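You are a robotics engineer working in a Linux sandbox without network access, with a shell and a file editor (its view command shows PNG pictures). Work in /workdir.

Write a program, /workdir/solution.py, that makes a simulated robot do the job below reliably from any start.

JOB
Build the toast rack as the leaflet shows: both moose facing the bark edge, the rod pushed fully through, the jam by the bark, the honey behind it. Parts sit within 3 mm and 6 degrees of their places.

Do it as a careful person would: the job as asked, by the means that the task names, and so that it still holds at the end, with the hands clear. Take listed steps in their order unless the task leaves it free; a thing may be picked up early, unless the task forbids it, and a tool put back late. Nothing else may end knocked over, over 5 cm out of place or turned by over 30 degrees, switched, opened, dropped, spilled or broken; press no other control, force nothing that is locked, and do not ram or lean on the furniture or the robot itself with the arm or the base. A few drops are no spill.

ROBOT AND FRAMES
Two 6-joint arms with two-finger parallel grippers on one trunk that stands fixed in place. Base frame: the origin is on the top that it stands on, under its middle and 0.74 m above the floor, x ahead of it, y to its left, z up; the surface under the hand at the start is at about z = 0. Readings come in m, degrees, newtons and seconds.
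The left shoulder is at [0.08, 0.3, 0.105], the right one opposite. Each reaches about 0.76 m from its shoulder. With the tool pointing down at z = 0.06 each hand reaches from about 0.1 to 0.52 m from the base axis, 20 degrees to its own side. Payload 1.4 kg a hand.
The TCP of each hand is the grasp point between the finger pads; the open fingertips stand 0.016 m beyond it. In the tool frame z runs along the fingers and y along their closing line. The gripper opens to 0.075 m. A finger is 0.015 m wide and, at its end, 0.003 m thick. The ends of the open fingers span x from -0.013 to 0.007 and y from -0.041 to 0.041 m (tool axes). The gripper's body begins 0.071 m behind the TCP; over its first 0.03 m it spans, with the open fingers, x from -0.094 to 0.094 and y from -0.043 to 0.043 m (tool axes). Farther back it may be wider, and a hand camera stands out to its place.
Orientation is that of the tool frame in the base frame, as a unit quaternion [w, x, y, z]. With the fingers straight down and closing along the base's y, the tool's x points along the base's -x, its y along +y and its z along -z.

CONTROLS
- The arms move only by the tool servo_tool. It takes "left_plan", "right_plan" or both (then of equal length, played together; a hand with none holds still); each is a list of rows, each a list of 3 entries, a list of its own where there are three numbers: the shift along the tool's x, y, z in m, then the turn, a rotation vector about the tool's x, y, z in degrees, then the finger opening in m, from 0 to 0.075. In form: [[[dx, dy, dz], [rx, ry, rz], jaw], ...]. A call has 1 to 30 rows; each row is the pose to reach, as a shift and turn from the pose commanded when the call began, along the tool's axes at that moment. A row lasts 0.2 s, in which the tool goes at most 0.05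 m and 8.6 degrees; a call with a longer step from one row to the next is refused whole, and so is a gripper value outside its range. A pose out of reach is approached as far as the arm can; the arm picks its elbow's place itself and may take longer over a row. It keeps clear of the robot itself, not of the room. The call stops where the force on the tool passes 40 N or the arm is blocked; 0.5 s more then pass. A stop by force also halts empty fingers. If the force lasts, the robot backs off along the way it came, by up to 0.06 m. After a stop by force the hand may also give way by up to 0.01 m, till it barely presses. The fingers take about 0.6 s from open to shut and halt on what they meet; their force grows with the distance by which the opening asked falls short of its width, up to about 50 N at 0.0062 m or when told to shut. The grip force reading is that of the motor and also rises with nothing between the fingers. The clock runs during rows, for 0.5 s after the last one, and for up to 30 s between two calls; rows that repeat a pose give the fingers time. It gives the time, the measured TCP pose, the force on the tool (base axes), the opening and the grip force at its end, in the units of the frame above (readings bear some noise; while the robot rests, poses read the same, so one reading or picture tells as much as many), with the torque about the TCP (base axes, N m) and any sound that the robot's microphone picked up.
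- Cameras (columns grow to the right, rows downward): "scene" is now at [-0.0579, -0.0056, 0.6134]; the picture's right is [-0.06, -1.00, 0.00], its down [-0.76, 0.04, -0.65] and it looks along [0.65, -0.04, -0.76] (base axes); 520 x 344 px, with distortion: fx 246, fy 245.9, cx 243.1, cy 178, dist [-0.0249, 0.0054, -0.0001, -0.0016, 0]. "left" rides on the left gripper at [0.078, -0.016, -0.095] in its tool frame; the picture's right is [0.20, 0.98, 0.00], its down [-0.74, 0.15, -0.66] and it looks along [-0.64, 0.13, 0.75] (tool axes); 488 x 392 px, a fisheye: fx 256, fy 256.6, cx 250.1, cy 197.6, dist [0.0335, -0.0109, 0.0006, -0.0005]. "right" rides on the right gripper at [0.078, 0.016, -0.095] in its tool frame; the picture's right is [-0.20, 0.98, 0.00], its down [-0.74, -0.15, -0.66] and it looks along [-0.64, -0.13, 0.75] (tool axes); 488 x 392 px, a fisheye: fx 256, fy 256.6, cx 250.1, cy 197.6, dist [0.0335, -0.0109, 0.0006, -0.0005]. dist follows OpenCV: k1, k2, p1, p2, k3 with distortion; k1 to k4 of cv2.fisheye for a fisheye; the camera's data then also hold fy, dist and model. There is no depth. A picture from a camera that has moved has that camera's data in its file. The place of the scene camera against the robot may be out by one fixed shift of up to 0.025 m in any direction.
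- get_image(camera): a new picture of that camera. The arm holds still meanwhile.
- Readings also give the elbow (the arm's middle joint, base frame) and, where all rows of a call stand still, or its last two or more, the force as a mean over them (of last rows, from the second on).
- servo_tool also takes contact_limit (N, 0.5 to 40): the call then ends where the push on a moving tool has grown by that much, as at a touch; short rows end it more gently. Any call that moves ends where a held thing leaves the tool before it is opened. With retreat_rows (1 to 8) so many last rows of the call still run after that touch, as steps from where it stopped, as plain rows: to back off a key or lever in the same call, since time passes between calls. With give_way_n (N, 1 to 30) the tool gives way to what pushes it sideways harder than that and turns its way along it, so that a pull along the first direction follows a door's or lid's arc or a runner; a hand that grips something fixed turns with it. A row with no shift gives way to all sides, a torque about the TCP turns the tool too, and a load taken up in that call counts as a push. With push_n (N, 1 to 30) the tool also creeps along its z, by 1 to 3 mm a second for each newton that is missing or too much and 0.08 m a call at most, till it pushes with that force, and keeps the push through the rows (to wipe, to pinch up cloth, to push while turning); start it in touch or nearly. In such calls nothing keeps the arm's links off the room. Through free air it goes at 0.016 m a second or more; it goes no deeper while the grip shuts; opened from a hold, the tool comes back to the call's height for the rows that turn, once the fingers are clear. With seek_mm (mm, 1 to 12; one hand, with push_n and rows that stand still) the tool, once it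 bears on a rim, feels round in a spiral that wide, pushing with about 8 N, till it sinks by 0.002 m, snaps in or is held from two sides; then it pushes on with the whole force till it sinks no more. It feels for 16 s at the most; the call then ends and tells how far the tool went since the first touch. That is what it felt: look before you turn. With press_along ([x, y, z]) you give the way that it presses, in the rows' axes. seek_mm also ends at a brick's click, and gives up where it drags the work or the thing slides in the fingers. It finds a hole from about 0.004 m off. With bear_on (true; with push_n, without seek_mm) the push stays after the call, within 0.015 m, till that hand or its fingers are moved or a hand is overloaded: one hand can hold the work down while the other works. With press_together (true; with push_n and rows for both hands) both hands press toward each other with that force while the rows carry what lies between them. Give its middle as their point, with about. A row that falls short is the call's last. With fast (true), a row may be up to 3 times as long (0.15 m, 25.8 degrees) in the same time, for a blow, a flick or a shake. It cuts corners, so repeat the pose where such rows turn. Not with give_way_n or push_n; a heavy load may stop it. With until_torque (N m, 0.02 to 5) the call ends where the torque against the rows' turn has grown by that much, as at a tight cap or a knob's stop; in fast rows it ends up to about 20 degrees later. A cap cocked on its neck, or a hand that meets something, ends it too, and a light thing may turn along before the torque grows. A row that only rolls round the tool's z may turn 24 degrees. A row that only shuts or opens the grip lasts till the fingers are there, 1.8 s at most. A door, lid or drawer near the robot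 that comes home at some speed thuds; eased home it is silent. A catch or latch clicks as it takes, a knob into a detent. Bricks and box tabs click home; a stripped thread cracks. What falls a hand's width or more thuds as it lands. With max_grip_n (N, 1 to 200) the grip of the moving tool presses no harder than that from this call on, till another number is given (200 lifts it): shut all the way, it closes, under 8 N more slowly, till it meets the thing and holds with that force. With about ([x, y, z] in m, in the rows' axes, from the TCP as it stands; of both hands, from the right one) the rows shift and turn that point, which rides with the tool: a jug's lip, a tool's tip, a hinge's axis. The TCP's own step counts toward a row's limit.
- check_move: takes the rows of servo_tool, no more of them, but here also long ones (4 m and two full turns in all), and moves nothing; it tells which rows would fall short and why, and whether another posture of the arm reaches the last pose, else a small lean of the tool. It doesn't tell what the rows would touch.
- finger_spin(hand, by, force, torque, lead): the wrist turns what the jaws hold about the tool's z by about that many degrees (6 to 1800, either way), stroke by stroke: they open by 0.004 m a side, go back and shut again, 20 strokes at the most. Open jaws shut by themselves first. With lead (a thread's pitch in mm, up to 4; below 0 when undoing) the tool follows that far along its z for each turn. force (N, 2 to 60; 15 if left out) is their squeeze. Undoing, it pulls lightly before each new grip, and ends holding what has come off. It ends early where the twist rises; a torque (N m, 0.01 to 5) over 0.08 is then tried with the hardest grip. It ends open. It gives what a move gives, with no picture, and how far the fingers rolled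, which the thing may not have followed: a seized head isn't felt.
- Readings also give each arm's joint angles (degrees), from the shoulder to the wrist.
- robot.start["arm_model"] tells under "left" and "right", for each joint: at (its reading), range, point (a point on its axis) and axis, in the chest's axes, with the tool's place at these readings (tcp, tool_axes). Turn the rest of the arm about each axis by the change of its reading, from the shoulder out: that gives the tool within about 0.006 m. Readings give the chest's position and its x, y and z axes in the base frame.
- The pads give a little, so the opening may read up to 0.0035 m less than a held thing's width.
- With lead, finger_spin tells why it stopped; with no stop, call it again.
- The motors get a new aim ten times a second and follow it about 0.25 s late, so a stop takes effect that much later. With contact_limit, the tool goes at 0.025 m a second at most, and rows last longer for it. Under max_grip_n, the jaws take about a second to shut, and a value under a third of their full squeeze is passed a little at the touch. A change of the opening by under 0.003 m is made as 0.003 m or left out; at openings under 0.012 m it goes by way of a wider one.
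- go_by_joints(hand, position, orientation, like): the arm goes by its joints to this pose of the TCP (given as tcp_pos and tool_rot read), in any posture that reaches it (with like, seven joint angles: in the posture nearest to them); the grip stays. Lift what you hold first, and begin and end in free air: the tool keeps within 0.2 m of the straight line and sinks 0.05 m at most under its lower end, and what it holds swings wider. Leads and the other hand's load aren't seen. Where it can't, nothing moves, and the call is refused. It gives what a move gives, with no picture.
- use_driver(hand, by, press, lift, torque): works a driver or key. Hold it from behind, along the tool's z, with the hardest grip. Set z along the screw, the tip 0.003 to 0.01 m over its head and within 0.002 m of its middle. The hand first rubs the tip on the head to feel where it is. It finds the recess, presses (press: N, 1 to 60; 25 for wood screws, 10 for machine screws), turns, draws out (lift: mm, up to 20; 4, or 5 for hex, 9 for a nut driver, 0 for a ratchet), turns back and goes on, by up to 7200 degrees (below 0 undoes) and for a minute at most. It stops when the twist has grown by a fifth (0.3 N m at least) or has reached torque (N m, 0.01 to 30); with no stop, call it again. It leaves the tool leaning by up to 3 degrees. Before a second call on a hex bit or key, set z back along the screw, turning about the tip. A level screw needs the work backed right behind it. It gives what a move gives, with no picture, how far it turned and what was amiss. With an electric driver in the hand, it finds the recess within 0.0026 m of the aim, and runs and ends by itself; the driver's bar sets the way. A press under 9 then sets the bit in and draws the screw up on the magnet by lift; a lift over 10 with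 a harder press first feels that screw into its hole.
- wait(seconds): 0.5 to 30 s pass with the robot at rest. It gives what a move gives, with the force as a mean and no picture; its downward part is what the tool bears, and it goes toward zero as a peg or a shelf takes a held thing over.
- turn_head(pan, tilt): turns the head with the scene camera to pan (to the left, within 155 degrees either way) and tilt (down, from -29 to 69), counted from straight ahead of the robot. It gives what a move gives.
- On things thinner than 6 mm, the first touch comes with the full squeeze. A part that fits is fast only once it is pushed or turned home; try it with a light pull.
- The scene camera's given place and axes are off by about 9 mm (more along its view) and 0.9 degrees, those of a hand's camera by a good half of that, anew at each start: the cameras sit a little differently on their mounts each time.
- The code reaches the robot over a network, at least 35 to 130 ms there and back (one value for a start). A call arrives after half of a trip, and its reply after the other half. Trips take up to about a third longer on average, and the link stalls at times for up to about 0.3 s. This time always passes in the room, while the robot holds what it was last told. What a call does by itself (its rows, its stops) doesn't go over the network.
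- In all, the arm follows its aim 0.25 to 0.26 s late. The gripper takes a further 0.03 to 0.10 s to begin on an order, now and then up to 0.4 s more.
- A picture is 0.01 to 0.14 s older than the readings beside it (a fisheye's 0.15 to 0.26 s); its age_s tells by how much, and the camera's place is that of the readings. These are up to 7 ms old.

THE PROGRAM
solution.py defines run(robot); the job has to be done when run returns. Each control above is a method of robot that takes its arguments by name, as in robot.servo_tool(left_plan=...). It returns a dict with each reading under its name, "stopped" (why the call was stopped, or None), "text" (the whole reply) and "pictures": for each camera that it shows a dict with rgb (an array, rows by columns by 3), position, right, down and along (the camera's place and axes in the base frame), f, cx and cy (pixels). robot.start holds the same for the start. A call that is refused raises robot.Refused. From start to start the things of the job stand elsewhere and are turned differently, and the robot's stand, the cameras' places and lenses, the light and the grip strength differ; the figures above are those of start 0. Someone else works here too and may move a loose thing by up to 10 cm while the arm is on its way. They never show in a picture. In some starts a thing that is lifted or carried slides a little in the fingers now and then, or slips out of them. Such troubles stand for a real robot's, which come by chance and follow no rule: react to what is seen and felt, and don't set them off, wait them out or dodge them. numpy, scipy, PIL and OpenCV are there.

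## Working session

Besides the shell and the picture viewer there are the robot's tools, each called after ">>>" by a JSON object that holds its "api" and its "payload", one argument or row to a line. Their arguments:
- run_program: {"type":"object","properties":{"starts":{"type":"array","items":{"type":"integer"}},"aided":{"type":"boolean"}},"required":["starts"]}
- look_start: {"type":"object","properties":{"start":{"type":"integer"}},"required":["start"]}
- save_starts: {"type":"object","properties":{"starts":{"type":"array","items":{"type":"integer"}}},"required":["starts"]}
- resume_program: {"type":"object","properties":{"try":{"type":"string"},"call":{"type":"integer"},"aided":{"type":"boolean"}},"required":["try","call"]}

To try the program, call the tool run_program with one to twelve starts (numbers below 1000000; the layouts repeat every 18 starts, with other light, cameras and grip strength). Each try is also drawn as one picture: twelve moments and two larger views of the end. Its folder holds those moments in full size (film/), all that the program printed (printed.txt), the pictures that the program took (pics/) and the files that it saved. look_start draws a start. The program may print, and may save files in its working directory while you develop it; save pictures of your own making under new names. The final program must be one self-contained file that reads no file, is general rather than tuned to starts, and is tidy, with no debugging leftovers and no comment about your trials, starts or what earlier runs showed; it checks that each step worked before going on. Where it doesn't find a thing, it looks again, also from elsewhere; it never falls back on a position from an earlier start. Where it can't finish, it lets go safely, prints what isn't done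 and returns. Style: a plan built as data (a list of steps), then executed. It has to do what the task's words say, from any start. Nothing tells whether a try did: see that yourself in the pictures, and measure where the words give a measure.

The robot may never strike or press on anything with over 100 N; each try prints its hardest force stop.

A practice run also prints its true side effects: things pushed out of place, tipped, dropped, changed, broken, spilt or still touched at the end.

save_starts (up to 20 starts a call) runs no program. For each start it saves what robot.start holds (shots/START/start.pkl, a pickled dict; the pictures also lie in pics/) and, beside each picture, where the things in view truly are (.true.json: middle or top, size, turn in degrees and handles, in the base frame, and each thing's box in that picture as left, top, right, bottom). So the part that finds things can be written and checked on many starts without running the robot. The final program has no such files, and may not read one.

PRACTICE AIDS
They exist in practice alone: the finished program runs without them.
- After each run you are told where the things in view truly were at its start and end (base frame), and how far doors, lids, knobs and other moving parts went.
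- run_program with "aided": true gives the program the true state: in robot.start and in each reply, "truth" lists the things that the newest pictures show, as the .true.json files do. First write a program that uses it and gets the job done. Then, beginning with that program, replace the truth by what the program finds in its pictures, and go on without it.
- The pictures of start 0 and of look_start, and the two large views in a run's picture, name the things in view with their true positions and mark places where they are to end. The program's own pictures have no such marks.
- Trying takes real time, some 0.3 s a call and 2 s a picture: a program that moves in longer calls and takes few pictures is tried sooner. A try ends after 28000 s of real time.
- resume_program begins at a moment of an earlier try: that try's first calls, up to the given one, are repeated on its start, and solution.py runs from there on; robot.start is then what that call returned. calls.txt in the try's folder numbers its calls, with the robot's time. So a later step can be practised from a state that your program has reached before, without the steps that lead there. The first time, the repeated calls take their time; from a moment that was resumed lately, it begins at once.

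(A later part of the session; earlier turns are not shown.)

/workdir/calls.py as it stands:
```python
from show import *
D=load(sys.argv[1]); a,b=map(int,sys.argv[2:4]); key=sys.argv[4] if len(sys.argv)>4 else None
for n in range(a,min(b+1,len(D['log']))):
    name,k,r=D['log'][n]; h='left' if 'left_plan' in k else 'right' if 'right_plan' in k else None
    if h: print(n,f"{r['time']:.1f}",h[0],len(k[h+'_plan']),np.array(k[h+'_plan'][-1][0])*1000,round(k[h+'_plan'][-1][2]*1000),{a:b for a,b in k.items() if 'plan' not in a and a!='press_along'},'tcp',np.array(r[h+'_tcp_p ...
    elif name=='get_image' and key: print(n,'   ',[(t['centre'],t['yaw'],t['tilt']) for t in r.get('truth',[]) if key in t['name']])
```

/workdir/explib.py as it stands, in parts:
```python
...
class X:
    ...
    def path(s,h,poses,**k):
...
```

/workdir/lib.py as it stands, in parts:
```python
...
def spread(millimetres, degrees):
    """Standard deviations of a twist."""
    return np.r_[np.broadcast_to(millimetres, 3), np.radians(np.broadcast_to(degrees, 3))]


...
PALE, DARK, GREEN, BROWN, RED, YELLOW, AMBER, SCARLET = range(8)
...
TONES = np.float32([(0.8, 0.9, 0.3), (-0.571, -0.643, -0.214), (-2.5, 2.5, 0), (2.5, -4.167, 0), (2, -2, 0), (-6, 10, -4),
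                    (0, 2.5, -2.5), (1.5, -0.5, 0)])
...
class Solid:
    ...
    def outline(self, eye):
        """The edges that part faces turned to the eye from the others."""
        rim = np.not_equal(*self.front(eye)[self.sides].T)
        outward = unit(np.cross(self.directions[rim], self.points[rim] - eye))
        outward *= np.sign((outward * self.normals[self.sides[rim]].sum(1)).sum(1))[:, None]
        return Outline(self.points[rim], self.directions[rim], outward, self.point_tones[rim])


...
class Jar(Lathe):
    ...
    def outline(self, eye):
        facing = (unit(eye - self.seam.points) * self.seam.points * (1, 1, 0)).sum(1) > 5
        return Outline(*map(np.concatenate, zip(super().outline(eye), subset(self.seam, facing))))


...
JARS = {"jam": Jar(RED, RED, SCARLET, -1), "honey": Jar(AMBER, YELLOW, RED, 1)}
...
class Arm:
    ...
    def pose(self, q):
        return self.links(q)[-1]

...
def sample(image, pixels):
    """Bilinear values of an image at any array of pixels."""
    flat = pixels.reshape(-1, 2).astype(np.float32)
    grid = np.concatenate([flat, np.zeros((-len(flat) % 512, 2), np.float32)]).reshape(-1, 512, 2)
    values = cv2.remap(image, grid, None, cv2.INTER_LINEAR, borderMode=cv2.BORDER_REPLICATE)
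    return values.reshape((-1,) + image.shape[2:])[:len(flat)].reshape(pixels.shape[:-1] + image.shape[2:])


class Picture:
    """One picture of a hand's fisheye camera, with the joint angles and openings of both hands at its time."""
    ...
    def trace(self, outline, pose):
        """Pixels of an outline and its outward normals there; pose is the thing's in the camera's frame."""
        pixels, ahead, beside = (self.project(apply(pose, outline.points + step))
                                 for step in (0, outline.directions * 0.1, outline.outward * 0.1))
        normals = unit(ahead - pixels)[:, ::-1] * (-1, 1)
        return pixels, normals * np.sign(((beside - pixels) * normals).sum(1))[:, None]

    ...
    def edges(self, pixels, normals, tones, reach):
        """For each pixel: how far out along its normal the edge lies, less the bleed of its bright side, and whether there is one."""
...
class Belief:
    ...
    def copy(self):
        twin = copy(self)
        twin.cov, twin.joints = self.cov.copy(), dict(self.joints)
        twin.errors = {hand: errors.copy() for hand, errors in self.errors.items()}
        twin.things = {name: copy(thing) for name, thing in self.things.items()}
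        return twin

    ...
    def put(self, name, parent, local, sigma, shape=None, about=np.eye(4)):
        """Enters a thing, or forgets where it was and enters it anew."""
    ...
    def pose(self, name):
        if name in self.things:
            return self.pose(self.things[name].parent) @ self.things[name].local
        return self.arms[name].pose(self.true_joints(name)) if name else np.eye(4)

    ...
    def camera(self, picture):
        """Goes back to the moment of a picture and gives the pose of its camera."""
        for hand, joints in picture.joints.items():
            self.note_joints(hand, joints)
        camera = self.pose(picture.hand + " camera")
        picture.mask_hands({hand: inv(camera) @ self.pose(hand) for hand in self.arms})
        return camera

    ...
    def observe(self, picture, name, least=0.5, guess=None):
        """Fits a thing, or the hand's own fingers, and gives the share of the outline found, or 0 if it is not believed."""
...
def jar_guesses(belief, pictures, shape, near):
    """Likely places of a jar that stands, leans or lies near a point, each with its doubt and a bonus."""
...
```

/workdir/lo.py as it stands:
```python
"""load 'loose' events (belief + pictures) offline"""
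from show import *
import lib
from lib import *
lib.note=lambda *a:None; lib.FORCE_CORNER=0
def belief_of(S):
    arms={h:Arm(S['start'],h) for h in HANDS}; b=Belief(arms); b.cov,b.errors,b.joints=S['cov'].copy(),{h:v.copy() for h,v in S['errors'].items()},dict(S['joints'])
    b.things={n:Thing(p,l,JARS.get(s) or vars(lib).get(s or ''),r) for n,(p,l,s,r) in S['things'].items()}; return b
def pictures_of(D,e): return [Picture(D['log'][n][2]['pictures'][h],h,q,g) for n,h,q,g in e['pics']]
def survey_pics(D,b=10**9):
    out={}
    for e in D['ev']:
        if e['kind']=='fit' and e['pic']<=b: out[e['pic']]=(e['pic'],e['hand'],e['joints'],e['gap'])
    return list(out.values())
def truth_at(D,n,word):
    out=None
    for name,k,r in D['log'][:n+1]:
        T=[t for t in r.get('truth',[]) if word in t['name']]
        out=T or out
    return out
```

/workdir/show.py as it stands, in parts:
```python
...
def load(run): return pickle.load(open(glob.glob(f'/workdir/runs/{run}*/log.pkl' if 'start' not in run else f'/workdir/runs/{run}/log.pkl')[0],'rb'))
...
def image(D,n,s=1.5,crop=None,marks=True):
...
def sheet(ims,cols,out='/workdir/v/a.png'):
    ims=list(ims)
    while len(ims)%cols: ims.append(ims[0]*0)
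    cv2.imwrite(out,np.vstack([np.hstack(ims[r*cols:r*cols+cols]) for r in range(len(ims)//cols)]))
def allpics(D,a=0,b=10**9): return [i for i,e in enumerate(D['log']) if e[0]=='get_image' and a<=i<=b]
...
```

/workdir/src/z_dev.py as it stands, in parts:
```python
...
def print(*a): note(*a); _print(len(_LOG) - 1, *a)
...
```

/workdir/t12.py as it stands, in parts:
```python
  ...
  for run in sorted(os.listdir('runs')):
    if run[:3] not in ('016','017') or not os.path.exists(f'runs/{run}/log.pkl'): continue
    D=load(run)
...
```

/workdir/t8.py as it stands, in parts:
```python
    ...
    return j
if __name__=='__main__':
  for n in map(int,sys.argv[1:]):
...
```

```bash
cd /workdir; python calls.py 021_start49 381 387 | cut -c1-170;  python calls.py 021_start49 410 414 | cut -c1-170; python show.py 021_start46 notes 527 543 | cut -c1-100; python - <<'EOF'
from show import *
ims=[]
for run,a,b,name in (('021_start46',92,100,'honey'),('021_start55',77,85,'honey'),('021_start46',62,70,'jam')):
  D=load(run); ids=allpics(D,a,b); ims+=[image(D,n,1.0) for n in ids[-3:]]
  print(run,[(e['pic'],e['fit'][2],round(float(e['fit'][3]),2)) for e in D['ev'] if e['kind']=='fit' and e['n']==b and e['name']==name][:9])
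sheet(ims,3)
EOF
```

```text
382 596.6 l 9 [-1.   0.7 33.6] 69 {'contact_limit': 15} tcp [263.5 201.6  53.9] F [-0.2, -0.6, -0.4] gap 0.0689 0.1  ["left joints allow a turn about the tool's z of:[160
385 599.7 l 2 [0 0 0] 0 {} tcp [263.7 201.5  53.9] F [1.8, -0.2, 3.0] gap 0.0417 53.5  ["left joints allow a turn about the tool's z of:[160.0, -90.0]"]
386 601.7 l 7 [  0.4  -0.9 -21.9] 0 {} tcp [264.8 200.3  74.5] F [0.7, 0.8, -2.1] gap 0.0417 54.2  ["left joints allow a turn about the tool's z of:[160.0, -90.0]"]
387 603.8 l 11 [  28.9 -112.4  -18.7] 0 {} tcp [264.7 132.4 110.3] F [0.5, -0.1, -1.4] gap 0.0 41.7 stopped in row 6 (left hand): the held thing left the tool; the comman
410 642.2 l 10 [ 0.6  2.2 34.8] 69 {'contact_limit': 15} tcp [264.2 153.1  44. ] F [-0.3, -0.4, 0.1] gap 0.069 0.1  ["left joints allow a turn about the tool's z of:[90.0
413 644.9 l 2 [0 0 0] 0 {} tcp [264.7 153.2  43. ] F [0.1, 0.8, -1.0] gap 0.0415 54.6  ["left joints allow a turn about the tool's z of:[90.0, -150.0]"]
414 647.5 l 7 [ -0.7  -0.6 -21.9] 0 {} tcp [265.4 154.2  68. ] F [-1.4, 0.4, -0.3] gap 0.0 37.1 stopped in row 7 (left hand): the held thing left the tool; the commanded 
527 # pushed ['rod', 'block', 'rod'] [ 0.3  1.5 -1.3  0.1 -0.2  0. ]
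527 # take jam 0.8 left [ 0.  0. 20.] [ 0. -0. -1.] 42.6 block
532 # before ['jam']
533 # STOP  ['left hand out of reach, approached as far as the arm can']
535 # at ['jam'] [ -1.7  -0.7 -34.3  -0.4   6.2  -0. ]
536 # STOP  ['left hand out of reach, approached as far as the arm can']
538 # at ['jam'] [ -1.4  -0.8 -34.3  -0.5   6.   -0.1]
539 # STOP  ['left hand out of reach, approached as far as the arm can']
541 # at ['jam'] [ -1.9  -0.6 -33.2  -0.7   5.8   0.1]
542 # shut 0.0
543 # Setback at 'set the jam into the well by the bark': the fingers missed the jam
021_start46 [(94, 59, 0.6), (97, 60, 0.58), (100, 17, 0.27), (94, 58, 0.61), (97, 63, 0.59), (100, 20, 0.32), (94, 31, 0.3), (97, 71, 0.7), (100, 18, 0.28)]
021_start55 [(79, 20, 0.26), (82, 0, 0.0), (85, 37, 0.36), (79, 22, 0.28), (82, 0, 0.0), (85, 46, 0.46), (79, 36, 0.49), (82, 0, 0.0), (85, 41, 0.41)]
021_start46 [(70, 47, 0.64), (70, 45, 0.64), (70, 49, 0.79), (70, 51, 0.82), (70, 16, 0.16), (70, 18, 0.18)]
```

View /workdir/v/a.png

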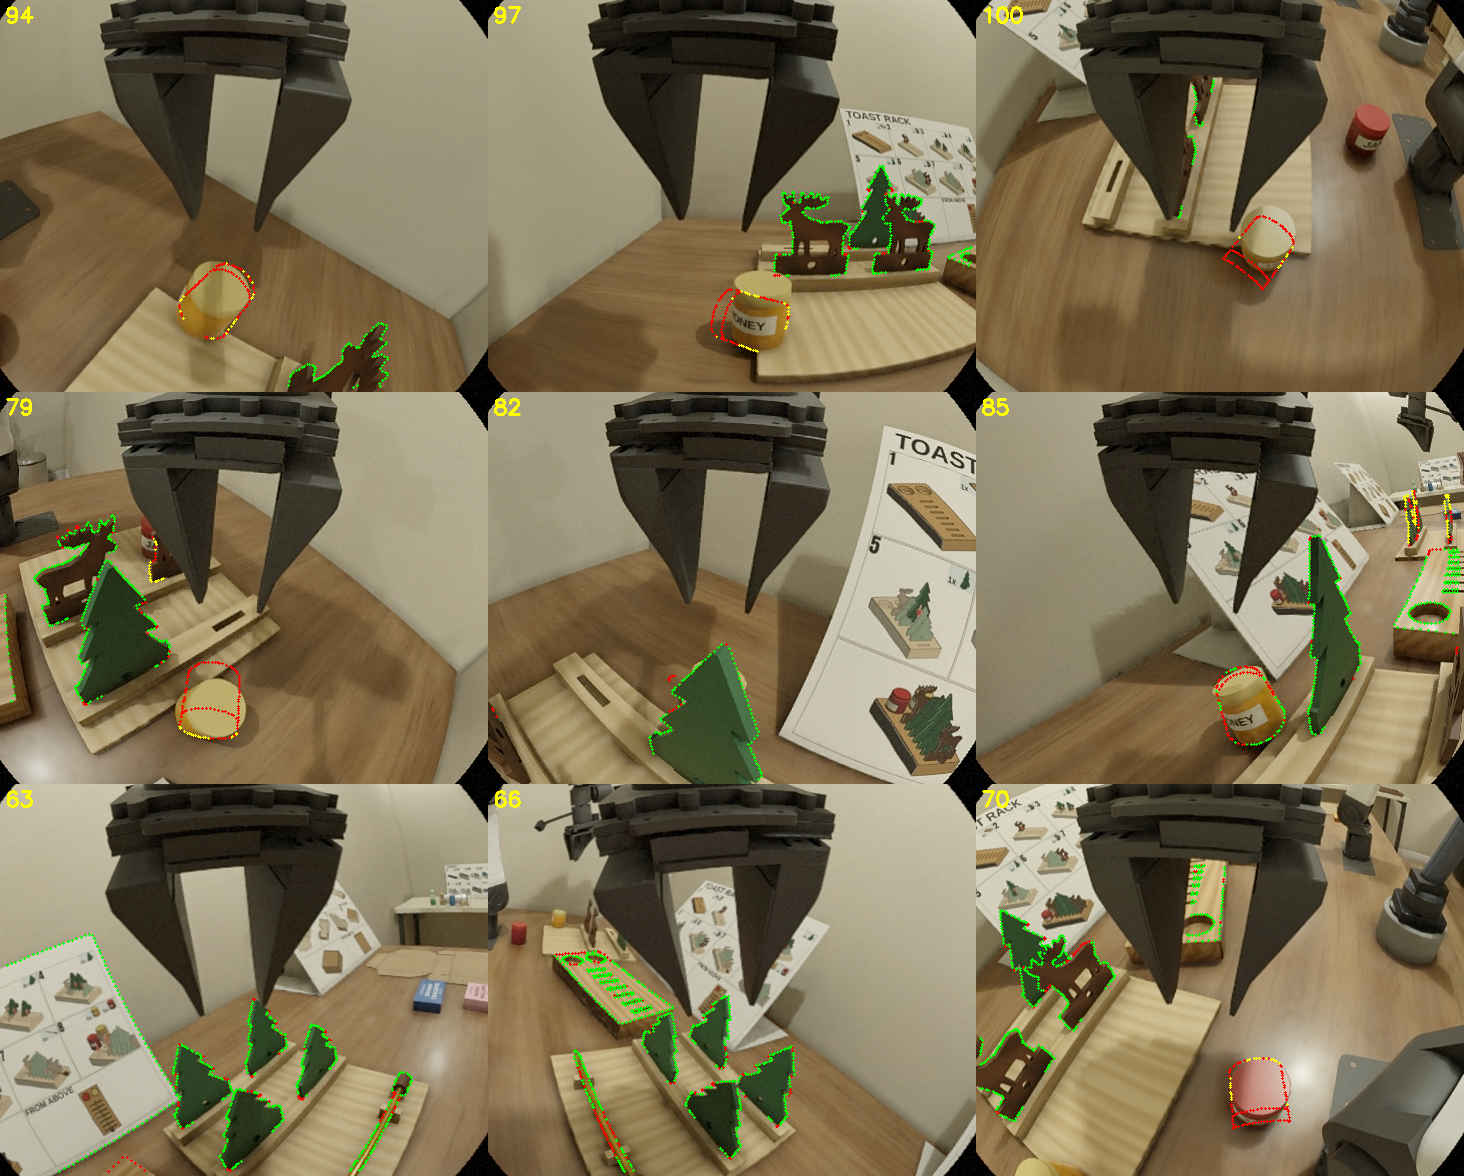

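```bash
cd /workdir; cat > t13.py <<'EOF'
"""benchmark of all jar searches in the logs"""
from lo import *
import os
def cases():
    out=[]
    for run in sorted(os.listdir('runs')):
        if run[:3] not in ('016','017','020','021') or not os.path.exists(f'runs/{run}/log.pkl'): continue
        D=load(run); L=[e for e in D['ev'] if e['kind']=='loose' and e['name'] in JARS]
        for k,e in enumerate(L):
            good=next((g for g in L[k:] if g['name']==e['name'] and g['ok']),None)
            truth=good['pose'] if good and norm((good['pose'][:3,3]-e['near'])[:2])<50 else None
            out.append(dict(run=run,n=e['n'],name=e['name'],near=e['near'],state=e['state'],ok=e['ok'],truth=truth,pics=[(D['log'][n][2]['pictures'][h],h,q,g) for n,h,q,g in e['pics']]))
    return out
if __name__=='__main__':
    C=cases(); pickle.dump(C,open('jars.pkl','wb')); print(len(C),sum(c['truth'] is not None for c in C),[(c['run'],c['n']) for c in C if c['truth'] is not None and not c['ok']])
    ims=[]
    for c in [c for c in C if c['truth'] is not None and not c['ok'] and c['name']=='honey'][:4]:
        b=belief_of(c['state']); b.put(c['name'],None,c['truth'],spread(2,1),JARS[c['name']])
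        for a in c['pics']:
            p=Picture(*a); s=b.observe(p,c['name'],.2); cam=b.camera(p); pose=inv(cam)@b.pose(c['name']); o=p.outline(JARS[c['name']],pose)
            if not len(o.points): continue
            px,nn=p.trace(o,pose); off,f=p.edges(px,nn,o.tones,2.0); m=px.mean(0); M=np.array([[5,0,190-5*m[0]],[0,5,190-5*m[1]]])
            im=cv2.warpAffine(np.ascontiguousarray(a[0]['rgb'][...,::-1]),M,(380,380),flags=cv2.INTER_CUBIC)
            for x,k,g in zip(px,off,f): cv2.circle(im,tuple(np.round((x-m)*5+190).astype(int).tolist()),2,(0,255,0) if g and abs(k)<.9 else (255,0,0) if g else (0,0,255),-1)
            im=np.ascontiguousarray(im[::-1,::-1]); cv2.putText(im,f'{s:.2f}',(5,22),0,.7,(0,255,255),2); ims.append(im)
    sheet(ims[:8],4)
EOF
python t13.py
```

```text
91 70 [('021_start46', 70), ('021_start46', 100), ('021_start55', 85), ('021_start55', 228), ('021_start55', 324)]
```

View /workdir/v/a.png

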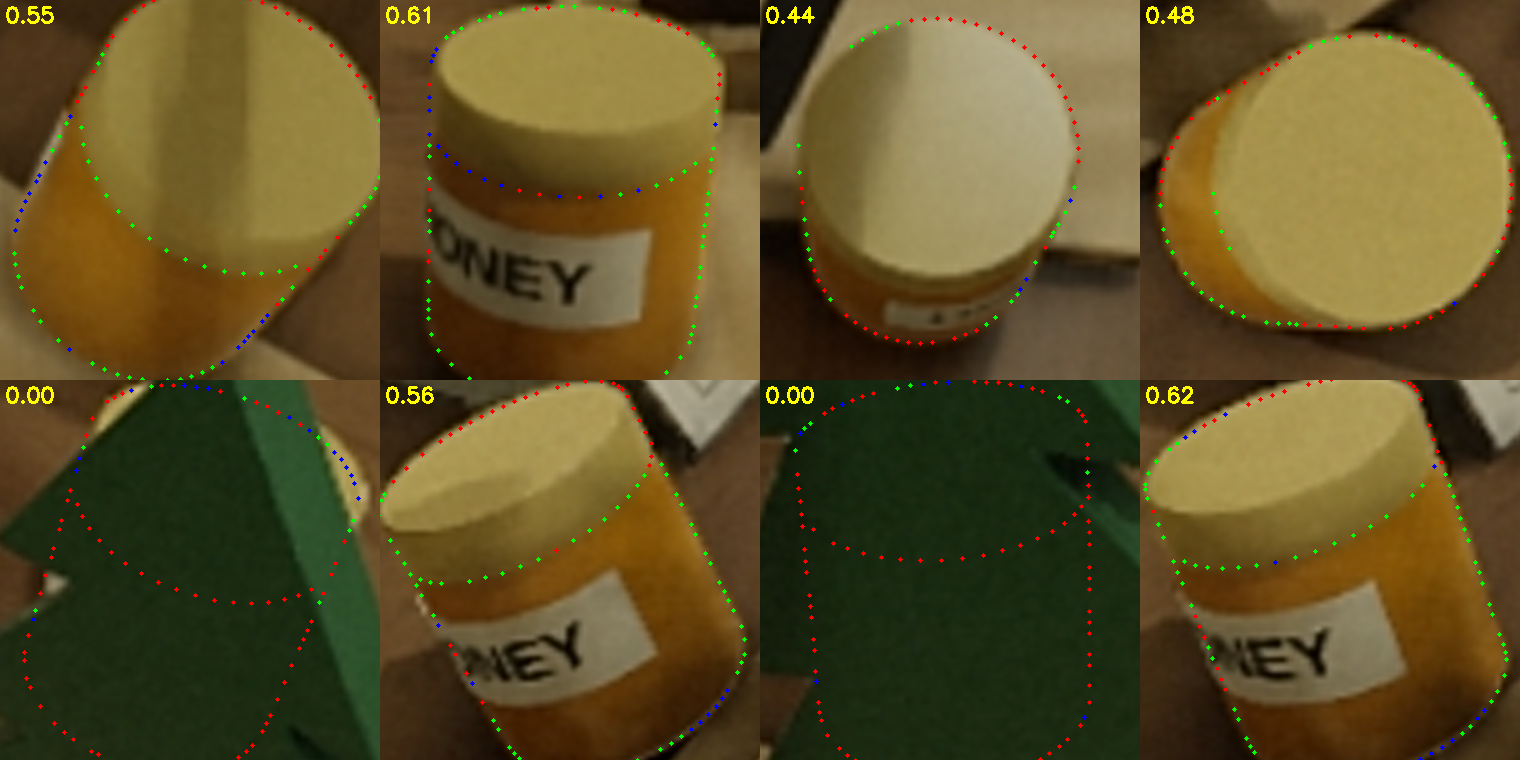

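```bash
cd /workdir; cat > t14.py <<'EOF'
from lo import *
C=pickle.load(open('jars.pkl','rb'))
def edges2(self, pixels, normals, tones, reach):
    steps = np.arange(-reach - 3.5, reach + 3.6, 0.5)
    lines = pixels + normals * steps[:, None, None] + normals[:, ::-1] * (-1, 1) * np.array([-1, 0, 1])[:, None, None, None]
    colour, tone = sample(self.rgb, lines).mean(0)[3:-3], self.tone(tones, lines).mean(0)
    slope = norm(colour[5:-1] - colour[1:-5], axis=-1)
    before, here, after = slope[:-2], slope[1:-1], slope[2:]
    drop, steps = np.maximum(tone[4:-10] - tone[10:-4], W*(tone[:-14] - tone[14:])), steps[7:-7]
    merit = (here >= before) * (here > after) * (drop > 0.25) * np.sqrt(here) * np.minimum(drop, 1)
    best = np.argmax(merit * np.exp(-(steps[:, None] / reach) ** 2), 0), np.arange(len(pixels))
    refined = 0.25 * (before - after)[best] / np.minimum((before - 2 * here + after)[best], -1e-6)
    inner, outer = ((side[best].mean(-1) + 1) ** 2.2 for side in (colour[1:-7], colour[7:-1]))
    bleed = 0.45 * (outer - inner) / (outer + inner)
    return steps[best[0]] + np.clip(refined, -0.25, 0.25) + bleed, merit[best] > 0
e1=Picture.edges; T0=TONES.copy()
def test(label,names):
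    for name in names:
        T=[];Fa=[]
        for c in C:
            if c['name']!=name: continue
            b=belief_of(c['state']); pics=[Picture(*a) for a in c['pics']]
            if c['truth'] is not None:
                b.put(name,None,c['truth'],spread(2,1),JARS[name]); T+=[s for p in pics if (s:=b.observe(p,name,.01))]
            elif len(sys.argv)>1:
                best=0
                for place,sigma,bonus in jar_guesses(b,pics,JARS[name],c['near']):
                    t=b.copy(); t.put(name,*place,sigma,JARS[name]); best=max(best,np.mean([t.observe(p,name,.4) for p in pics] or [0])+bonus)
                Fa.append(best)
        print(label,name,len(T),np.round(np.percentile(T,[5,25,50])*100),np.round(np.sort(Fa)[-4:]*100),flush=True)
test('base',JARS)
Picture.edges=edges2; W=.5; test('wide.5',JARS); Picture.edges=e1
for v in ((-3,5.5,-1.5),(-4,7,-2),(-2,4.5,-1.5),(-4.5,8,-2.8)):
    TONES[YELLOW]=v; test(str(v),['honey'])
EOF
python t14.py 1
```

```text
base jam 106 [57. 67. 76.] []
base honey 94 [51. 64. 73.] [18. 19. 21. 44.]
wide.5 jam 106 [62. 71. 78.] []
wide.5 honey 95 [66. 78. 83.] [19. 20. 21. 61.]
(-3, 5.5, -1.5) honey 94 [53. 70. 77.] [19. 32. 39. 73.]
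(-4, 7, -2) honey 93 [56. 71. 77.] [20. 21. 32. 77.]
(-2, 4.5, -1.5) honey 94 [54. 70. 76.] [19. 20. 21. 70.]
(-4.5, 8, -2.8) honey 95 [60. 72. 78.] [18. 21. 30. 53.]
```

```bash
cd /workdir; wc -l src/*.py; cat build.sh; cat src/a_kit.py src/b_arm.py
```

```text
   312 src/a_kit.py
   111 src/b_arm.py
   154 src/c_see.py
   166 src/d_belief.py
   152 src/e_find.py
   237 src/f_move.py
   276 src/g_look.py
   240 src/h_hold.py
   169 src/i_grips.py
   177 src/j_build.py
    43 src/k_run.py
    93 src/z_dev.py
  2130 total
#!/bin/bash
# usage: build.sh [dev [xN.py [checkpoint]]|final]   -> lib.py (all modules) and solution.py
cd /workdir
cat src/[a-y]_*.py > lib.py
if [ "$1" = dev ]; then cat lib.py src/z_dev.py $2 > solution.py
  if [ -n "$3" ]; then python -c "
import base64,zlib,sys;print('import base64 as _b\n_CP=_z.decompress(_b.b64decode(%r))'%base64.b64encode(zlib.compress(open('$3','rb').read())))" >> solution.py; fi
elif [ "$1" = final ]; then grep -v '^ *note(' lib.py > solution.py; fi
"""Builds the toast rack: panels into the block, the rod through them, the jars into the wells.

Lengths are millimetres, poses are 4 x 4 matrices, and twists are (shift, rotation vector).
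The hand cameras fit outlines of the known parts; one Kalman filter turns those fits into the
places of the parts and the errors of the arms.
"""
from collections import deque, namedtuple
from contextlib import suppress
from copy import copy
from itertools import islice, product

import cv2
import numpy as np
from numpy.linalg import inv, norm
from scipy.sparse.csgraph import dijkstra
from scipy.spatial.transform import Rotation

HANDS = ("left", "right")


class Trouble(Exception):
    """A step did not work."""


class NoWay(Trouble):
    """A hand cannot get to where it should."""


# ---------------------------------------------------------------- geometry

def frame(rotation=np.eye(3), origin=(0, 0, 0)):
    """Poses from rotations and origins, either of which may be a stack."""
    rotation, origin = np.asarray(rotation, float), np.asarray(origin, float)
    pose = np.zeros(np.broadcast_shapes(rotation.shape[:-2], origin.shape[:-1]) + (4, 4))
    pose[..., :3, :3], pose[..., :3, 3], pose[..., 3, 3] = rotation, origin, 1
    return pose


def shift(x=0.0, y=0.0, z=0.0):
    return frame(origin=np.stack(np.broadcast_arrays(x, y, z), -1))


def turn(axis, degrees):
    angle = np.radians(degrees)
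    i, j = {"x": (1, 2), "y": (2, 0), "z": (0, 1)}[axis]
    pose = frame(origin=np.zeros(np.shape(angle) + (3,)))
    pose[..., i, i] = pose[..., j, j] = np.cos(angle)
    pose[..., j, i], pose[..., i, j] = np.sin(angle), -np.sin(angle)
    return pose


def from_twist(twist):
    twist = np.asarray(twist, float)
    return frame(Rotation.from_rotvec(twist[..., 3:]).as_matrix(), twist[..., :3])


def to_twist(pose):
    return np.concatenate([pose[..., :3, 3], Rotation.from_matrix(pose[..., :3, :3]).as_rotvec()], -1)


def adjoint(pose):
    """Takes a twist in the axes of the pose to the axes that the pose is given in."""
    rotation = pose[:3, :3]
    return np.block([[rotation, np.cross(pose[:3, 3], rotation.T).T], [np.zeros((3, 3)), rotation]])


def apply(pose, points):
    return np.asarray(points, float) @ np.swapaxes(pose[..., :3, :3], -1, -2) + pose[..., None, :3, 3]


def unit(vectors):
    return vectors / (norm(vectors, axis=-1, keepdims=True) + 1e-12)


def spread(millimetres, degrees):
    """Standard deviations of a twist."""
    return np.r_[np.broadcast_to(millimetres, 3), np.radians(np.broadcast_to(degrees, 3))]


def combinations(*choices):
    """The columns of a table of all combinations of the choices."""
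    return np.array([np.hstack(row) for row in product(*choices)]).T


def along(corners, spacing, closed=True):
    """Points and directions at the middles of equal pieces of the sides of a polygon."""
    corners = np.asarray(corners, float)
    points, directions = [], []
    for a, b in zip(corners, np.roll(corners, -1, 0) if closed else corners[1:]):
        count = max(1, round(norm(b - a) / spacing))
        points += [a + (b - a) * (k + 0.5) / count for k in range(count)]
        directions += [unit(b - a)] * count
    return np.array(points), np.array(directions)


DOWN = turn("y", 180)


# ---------------------------------------------------------------- shapes

PALE, DARK, GREEN, BROWN, RED, YELLOW, AMBER, SCARLET = range(8)

# Each tone as a mix of the logarithms of red, green and blue; it is about 1 higher on a thing than around it.
TONES = np.float32([(0.8, 0.9, 0.3), (-0.571, -0.643, -0.214), (-2.5, 2.5, 0), (2.5, -4.167, 0), (2, -2, 0), (-6, 10, -4),
                    (0, 2.5, -2.5), (1.5, -0.5, 0)])

Outline = namedtuple("Outline", "points directions outward tones")


def subset(outline, keep):
    return Outline(*(column[keep] for column in outline))


class Section:
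    """Signed distance to a plane polygon."""

    def __init__(self, corners):
        corners = np.asarray(corners, float)
        self.low, self.high = corners.min(0) - 40, corners.max(0) + 40
        image = np.zeros(((self.high - self.low) * 2 + 2).astype(int)[::-1], np.uint8)
        cv2.fillPoly(image, [np.round((corners - self.low) * 2).astype(np.int32)], 1)
        outside, inside = (cv2.distanceTransform(part, cv2.DIST_L2, 5) for part in (1 - image, image))
        self.field = (outside - inside) / 2

    def distance(self, u, v):
        near_u, near_v = np.clip(u, self.low[0], self.high[0]), np.clip(v, self.low[1], self.high[1])
        inner = self.field[((near_v - self.low[1]) * 2 + 0.5).astype(int), ((near_u - self.low[0]) * 2 + 0.5).astype(int)]
        return inner + np.hypot(u - near_u, v - near_v)


class Solid:
    """A polyhedron made of rings of corners, joined by quadrilaterals and capped at both ends."""

    convex = False

    def __init__(self, rings, tones):
        self.corners = rings.reshape(-1, 3)
        self.middle = (self.corners.min(0) + self.corners.max(0)) / 2
        self.radius = norm(self.corners - self.middle, axis=1).max()
        self.tones, self.colour = set(tones), tones[-1]
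        index = np.arange(len(self.corners)).reshape(rings.shape[:2])
        onward = np.roll(index, -1, 1)
        bands = np.stack([index[:-1], onward[:-1], onward[1:], index[1:]], -1).reshape(-1, 4)
        self.faces = [index[0, ::-1], index[-1], *bands]
        self.centres = np.array([self.corners[face].mean(0) for face in self.faces])
        normals = np.array([np.cross(self.corners[f], self.corners[np.roll(f, -1)]).sum(0) for f in self.faces])
        self.normals = unit(normals) * np.sign((normals * self.centres).sum())
        sides = {}
        for number, face in enumerate(self.faces):
            for a, b in zip(face, np.roll(face, -1)):
                sides.setdefault((min(a, b), max(a, b)), []).append(number)
        columns = []
        for (a, b), pair in sides.items():
            points, directions = along(self.corners[[a, b]], 2.0, closed=False)
            count = len(points)
            columns.append((points, directions, np.tile(pair, (count, 1)), np.full(count, tones[a // rings.shape[1]])))
        self.points, self.directions, self.sides, self.point_tones = map(np.concatenate, zip(*columns))
        self.cloud = self.points[np.unique(self.points // 8, axis=0, return_index=True)[1]]

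    def front(self, eye):
        """Which faces are turned to the eye; a cap that is seen at a graze only mirrors the room, and does not count."""
        return (self.normals * unit(eye - self.centres)).sum(1) > 0.17 * (np.arange(len(self.faces)) < 2)

    def outline(self, eye):
        """The edges that part faces turned to the eye from the others."""
        rim = np.not_equal(*self.front(eye)[self.sides].T)
        outward = unit(np.cross(self.directions[rim], self.points[rim] - eye))
        outward *= np.sign((outward * self.normals[self.sides[rim]].sum(1)).sum(1))[:, None]
        return Outline(self.points[rim], self.directions[rim], outward, self.point_tones[rim])


class Prism(Solid):
    """A polygon in x and z, drawn out along y."""

    def __init__(self, corners, width, tone):
        self.polygon, self.width, self.section = np.array(corners, float), width, Section(corners)
        ring = np.concatenate([np.linspace(a, b, int(norm(b - a) // 25) + 1, endpoint=False)
                               for a, b in zip(self.polygon, np.roll(self.polygon, -1, 0))])
        super().__init__(np.array([np.insert(ring, 1, y, 1) for y in (-width / 2, width / 2)]), [tone] * 2)

    def distance(self, points):
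        flat = self.section.distance(points[..., 0], points[..., 2])
        side = np.abs(points[..., 1]) - self.width / 2
        return np.hypot(np.maximum(flat, 0), np.maximum(side, 0)) + np.minimum(np.maximum(flat, side), 0)


class Lathe(Solid):
    """A profile of (radius, z, tone), turned about z."""

    def __init__(self, profile):
        radii, heights, tones = np.array(profile).T
        self.section = Section(np.c_[np.r_[radii, -radii[::-1]], np.r_[heights, heights[::-1]]])
        angles = np.arange(32) * np.pi / 16
        rings = [np.c_[r * np.cos(angles), r * np.sin(angles), np.full(32, z)] for r, z in zip(radii, heights)]
        super().__init__(np.array(rings), tones.astype(int))

    def distance(self, points):
        return self.section.distance(np.hypot(points[..., 0], points[..., 1]), points[..., 2])


class Jar(Lathe):
    """A jar, known by its outline and by the seam under its lid, where a tone falls off upward or downward."""

    convex = True

    def __init__(self, body, lid, seam, sense):
        super().__init__([(19.3, -24.5, body), (21.3, -22.3, body), (21.3, 15.5, lid), (21.3, 24.5, lid)])
        self.colour = body
        ring = np.c_[np.cos(np.arange(48) * np.pi / 24), np.sin(np.arange(48) * np.pi / 24), np.zeros(48)]
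        self.seam = Outline(ring * 21.2 + (0, 0, 15.3), np.cross(ring, (0, 0, 1)), np.tile((0, 0, sense), (48, 1)), np.full(48, seam))

    def outline(self, eye):
        facing = (unit(eye - self.seam.points) * self.seam.points * (1, 1, 0)).sum(1) > 5
        return Outline(*map(np.concatenate, zip(super().outline(eye), subset(self.seam, facing))))


class Rimmed(Prism):
    """A pale thing, known by the rims in the plane of its top: holes run clockwise, its border the other way."""

    convex = True

    def __init__(self, corners, width, top, rims):
        super().__init__(corners, width, PALE)
        rims = [along(rim, 3.5 if np.ptp(rim, axis=0).max() < 50 else 8.0) for rim in rims]
        points, directions = (np.insert(np.concatenate(column), 2, 0, 1) for column in zip(*rims))
        directions = directions @ top[:3, :3].T
        self.rims = Outline(apply(top, points), directions, np.cross(directions, top[:3, 2]), np.full(len(points), PALE))

    def outline(self, eye):
        return self.rims


# ---------------------------------------------------------------- the kit

BOX = np.array([(1, 1), (1, -1), (-1, -1), (-1, 1)])
RING = np.c_[np.cos(np.arange(36) * np.pi / 18), -np.sin(np.arange(36) * np.pi / 18)]


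def slot_rim(slot):
    return apply(slot, np.insert(BOX * (20.75, 3.8), 2, 0, 1))[:, :2]


# Block: the origin is the middle of its top, x leads away from the bark and y towards the wells.
BLOCK_HEIGHT, WELL_DEPTH = 34.0, 14.0
SLOTS = [shift(1.0, 42.5 - 26.0 * k) for k in range(7)]
WELLS = {"jam": (-28.1, 97.6), "honey": (30.0, 97.6)}
BLOCK = Rimmed([(-59, 0), (-59, -BLOCK_HEIGHT), (61, -BLOCK_HEIGHT), (61, 0)], 265.0, shift(),
                [*map(slot_rim, SLOTS), *(RING * 22.5 + well for well in WELLS.values()), BOX[::-1] * (59.6, 132.1) + (1, 0)])

# Parts boards: the origin is the middle of the underside, and two rails with two seats each run along y.
SEATS = [shift(x, y, 26.5) @ turn("z", -90) for x in (5, 90) for y in (57.8, -57.8)]
BOARD = Rimmed([(-125, 0), (125, 0), (125, 10), (103, 10), (103, 26), (77, 26), (77, 10), (18, 10), (18, 26),
                 (-8, 26), (-8, 10), (-125, 10)], 230.0, shift(z=26), [*map(slot_rim, SEATS)])

# Leaflet: the origin is the middle of its lower edge, and it leans back along x.
LEAFLET = Rimmed([(0, 0), (193, 0), (159, 265)], 420.0, turn("y", -59), [BOX[::-1] * (154.5, 210) + (154.5, 0)])

# Panels: the origin is the middle of the root of the tab, x leads away from the head and z up.
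TAB_WIDTH, TAB_DEPTH, THICKNESS, HOLE_HEIGHT = 40.0, 14.0, 6.0, 12.0


def panel(figure, tone):
    half = TAB_WIDTH / 2
    foot = [(-40, 22), (-40, 0), (-half, 0), (-half, -TAB_DEPTH), (half, -TAB_DEPTH), (half, 0), (40, 0), (40, 22)]
    return Prism(foot + figure, THICKNESS, tone)


def fir(top):
    tiers = [(36.7, 0.0), (15.3, 0.36), (28.1, 0.338), (9.5, 0.67), (19.2, 0.649), (0.9, 1.0)]
    side = [(x, 22 + part * (top - 22)) for x, part in tiers]
    return panel(side + [(-x, z) for x, z in side[::-1]], GREEN)


MOOSE = panel([(32.5, 22), (31.7, 42.9), (37.4, 55), (29.4, 59.3), (7.6, 58), (-6.1, 62.2), (-14.3, 68.9), (-11.5, 74.5),
               (-0.7, 73.2), (10.1, 78.4), (11.5, 85.2), (4.8, 80.3), (2.1, 87.9), (-2, 80.4), (-6, 89.3), (-10.1, 81),
               (-15.5, 89.3), (-16.7, 78.5), (-23.6, 78.4), (-25, 89.3), (-29, 82.5), (-35.7, 90.4), (-34.4, 78.7),
               (-27.6, 73.2), (-37, 63.6), (-34.4, 58.4), (-26.6, 59.5), (-22.2, 42.1), (-22.1, 22)], BROWN)
SMALL_FIR, MEDIUM_FIR, TALL_FIR = fir(78.0), fir(98.0), fir(118.0)

# Rod: the origin is the inner face of the knob, and z leads to the point.
ROD_LENGTH, KNOB_LENGTH = 172.0, 22.0
ROD = Lathe([(7.5, -KNOB_LENGTH, BROWN), (9, 1.5 - KNOB_LENGTH, BROWN), (9, 0, BROWN),
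             *((3.8, z, AMBER) for z in (0, 40, 80, 120, ROD_LENGTH - 9)), (1.1, ROD_LENGTH, AMBER)])

# Jars: the origin is the middle, and z leads to the lid.
JAR_HEIGHT = 49.0
JARS = {"jam": Jar(RED, RED, SCARLET, -1), "honey": Jar(AMBER, YELLOW, RED, 1)}

# What each board brings, and where on it.
PACKING = {
    "moose board": {"first moose": (MOOSE, SEATS[0]), "second moose": (MOOSE, SEATS[1]), "tall fir": (TALL_FIR, SEATS[3])},
    "fir board": {"first small fir": (SMALL_FIR, SEATS[0]), "second small fir": (SMALL_FIR, SEATS[1]),
                  "first medium fir": (MEDIUM_FIR, SEATS[2]), "second medium fir": (MEDIUM_FIR, SEATS[3]),
                  "rod": (ROD, shift(-95, -75, 27) @ turn("x", -90))},
}
PARTS = {name: shape for packing in PACKING.values() for name, (shape, _) in packing.items()} | JARS

# Where a thing is to stand: what carries it, and its pose there.
Place = namedtuple("Place", "parent local")

LINE_UP = (MOOSE, SMALL_FIR, MEDIUM_FIR, TALL_FIR, MEDIUM_FIR, SMALL_FIR, MOOSE)
ROD_HOME = Place("block", SLOTS[-1] @ shift(0, -THICKNESS / 2, HOLE_HEIGHT) @ turn("x", -90))


def rod_at(depth):
    """The place of the rod with its point so far past the face of the last moose."""
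    return Place("block", ROD_HOME.local @ shift(z=depth - ROD_LENGTH))


def well_of(name):
    return Place("block", shift(*WELLS[name], JAR_HEIGHT / 2 - WELL_DEPTH))


# ---------------------------------------------------------------- arms and hands

# One finger, with y counted outward from its pad: elbow, knee, tip outside, tip inside, heel, far edge.
FINGER = np.array([(6.9, 24.5, -52.9), (6.9, 7.4, -12.0), (6.8, 2.6, 15.4), (5.7, 0.3, 16.1), (-7.9, -0.4, 11.5),
                   (-53.6, 2.6, -38.9)])
FINGER_ROOT = np.array([(7, 5.5, -66), (7, 25.5, -66), (-70, 5.5, -71), (-66, 25.5, -71)])
OPEN = 75.0


class Fingers:
    """The outline of a hand's fingers as its own camera sees them."""

    convex = True

    def __init__(self, gap):
        self.gap = gap

    def outline(self, eye):
        parts = []
        for side in (1, -1):
            corners = (FINGER + (0, self.gap / 2, 0)) * (1, side, 1)
            for k, outward in enumerate([(0, side, 0), (0, side, 0), (0, 0, 1), (0, -side, 0), (0, -side, 0)]):
                if k < 3 or self.gap / 2 - eye[1] * side > 6:
                    points, directions = along(corners[k:k + 2], 3.0, closed=False)
                    keep = slice(1, -1) if len(points) > 2 else slice(None)
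                    parts += [(p, d, outward, DARK) for p, d in zip(points[keep], directions[keep])]
        return Outline(*map(np.array, zip(*parts)))


def hand_parts(gap):
    """The corners of the convex pieces of a hand: fingers and body, and last its wrist and camera."""
    tip = np.r_[FINGER[1:5], [(-30, 1, -12), (-26, 7.4, -12)]]
    wedge = np.r_[FINGER[[0, 1, 5]], tip[-2:], [(7, 1, -12), (-50, 24.5, -53)], FINGER_ROOT]
    fingers = [(piece + (0, gap / 2, 0)) * (1, side, 1) for piece in (tip, wedge) for side in (1, -1)]
    body = np.array([(x, y, z) for x in (10, -94) for y in (-48, 48) for z in (-66, -101)])
    wrist = np.array([(x, y, z) for x in (-10, -80) for y in (-40, 40) for z in (-100, -260)])
    camera = np.array([(x, y, z) for x in (70, 122) for y in (-42, 42) for z in (-92, -140)])
    return fingers + [body, wrist, camera]


class Arm:
    """Kinematics of one arm; joint angles are degrees and may be stacks."""

    def __init__(self, start, hand):
        model = start["arm_model"][hand]
        moving = [k for k, axis in enumerate(model["axis"]) if any(axis)]
        at = np.array(model["at"])[moving]
        self.low, self.high = np.array(model["range"])[moving].T + np.outer((1, -1), (0, 0, 0, 2.5, 1, 0))
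        points = (np.array(model["point"] + [model["tcp"]])[moving + [-1]] + start["chest position"]) * 1000
        axes = np.array(model["axis"])[moving]
        self.base = points[0] * (1, 1, 0)
        plane = apply(turn("z", -at[0] * axes[0, 2]), points - self.base)
        self.shoulder = plane[1] * (1, 0, 1)
        upper, fore = np.diff(plane[1:4], axis=0)
        self.upper, self.fore = norm(upper), norm(fore)
        self.crook = np.degrees(np.arctan2(fore[0], fore[2])) - at[1] - at[2]
        wrist = points[4] + axes[4] * ((points[5] - points[4]) @ axes[4])
        self.drop = norm(wrist - points[3])
        self.tool = np.array(model["tool_axes"]) @ (points[6] - wrist) * (1, 0, 1)

    def links(self, q):
        """The frames at the six joints, and the tool."""
        q = np.moveaxis(np.asarray(q, float), -1, 0)
        steps = [shift(*self.base) @ turn("z", -q[0]), shift(*self.shoulder) @ turn("y", q[1]),
                 shift(z=self.upper) @ turn("y", q[2] + self.crook),
                 shift(z=self.fore) @ turn("y", q[3] - self.crook - 180),
                 shift(z=-self.drop) @ turn("x", q[4] - 90), turn("z", q[5]), DOWN @ shift(*self.tool)]
        frames = steps[:1]
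        for step in steps[1:]:
            frames.append(frames[-1] @ step)
        return frames

    def pose(self, q):
        return self.links(q)[-1]

    def jacobian(self, q):
        """Twist of the tool, in base axes, for each degree of each joint."""
        axes = [(0, 0, -1), (0, 1, 0), (0, 1, 0), (0, 1, 0), (1, 0, 0), (0, 0, 1)]
        return np.radians([adjoint(link)[:, 3:] @ axis for link, axis in zip(self.links(q), axes)]).T

    def joints(self, pose):
        """Joint angles for a tool pose; not a number where it is beyond reach."""
        wrist = pose[..., :3, 3] - pose[..., :3, :3] @ self.tool - self.base
        swing = np.degrees(np.arctan2(wrist[..., 1], wrist[..., 0]))
        r = turn("z", -swing) @ pose @ DOWN
        pitch = np.arctan2(r[..., 0, 2], r[..., 2, 2])
        lean = np.degrees(np.arcsin(np.clip(-r[..., 1, 2], -1, 1)))
        roll = np.degrees(np.arctan2(r[..., 1, 0], r[..., 1, 1]))
        out = np.hypot(wrist[..., 0], wrist[..., 1]) + self.drop * np.sin(pitch) - self.shoulder[0]
        up = wrist[..., 2] + self.drop * np.cos(pitch) - self.shoulder[2]
        with np.errstate(invalid="ignore"):
            bend = np.arccos((out ** 2 + up ** 2 - self.upper ** 2 - self.fore ** 2) / (2 * self.upper * self.fore))
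        lift = np.degrees(np.arctan2(out, up) - np.arctan2(self.fore * np.sin(bend), self.upper + self.fore * np.cos(bend)))
        elbow = np.degrees(bend) - self.crook
        return np.stack([-swing, lift, elbow, np.degrees(pitch) + 180 - lift - elbow, lean + 90, roll], -1)

    def leeway(self, q):
        """Degrees that are left to the nearest joint stop or to the stretched arm."""
        room = np.minimum(q - self.low, self.high - q).min(-1)
        return np.nan_to_num(np.minimum(room, q[..., 2] + self.crook - 15), nan=-99)

    def error_terms(self, q):
        """Shapes that the difference between true and read joint angles takes: zero, gearing and sag."""
        links = self.links(q)
        weight = apply(links[5], [(0, 0, -40)])[..., 0, :]
        sag = [np.cross(weight - link[..., :3, 3], (0, 0, -1))[..., None, :] @ link[..., :3, axis, None]
               for link, axis in zip(links, (2, 1, 1, 1, 0, 2))]
        sag = np.stack(sag, -1)[..., 0, 0, :] / (1, 300, 250, 100, 100, 1)
        return np.stack([np.ones_like(sag), (q - np.array([0, 15, 100, 55, 90, 0])) / 60, sag - (0, 1, 1, 0, 0, 0)], -2)
```

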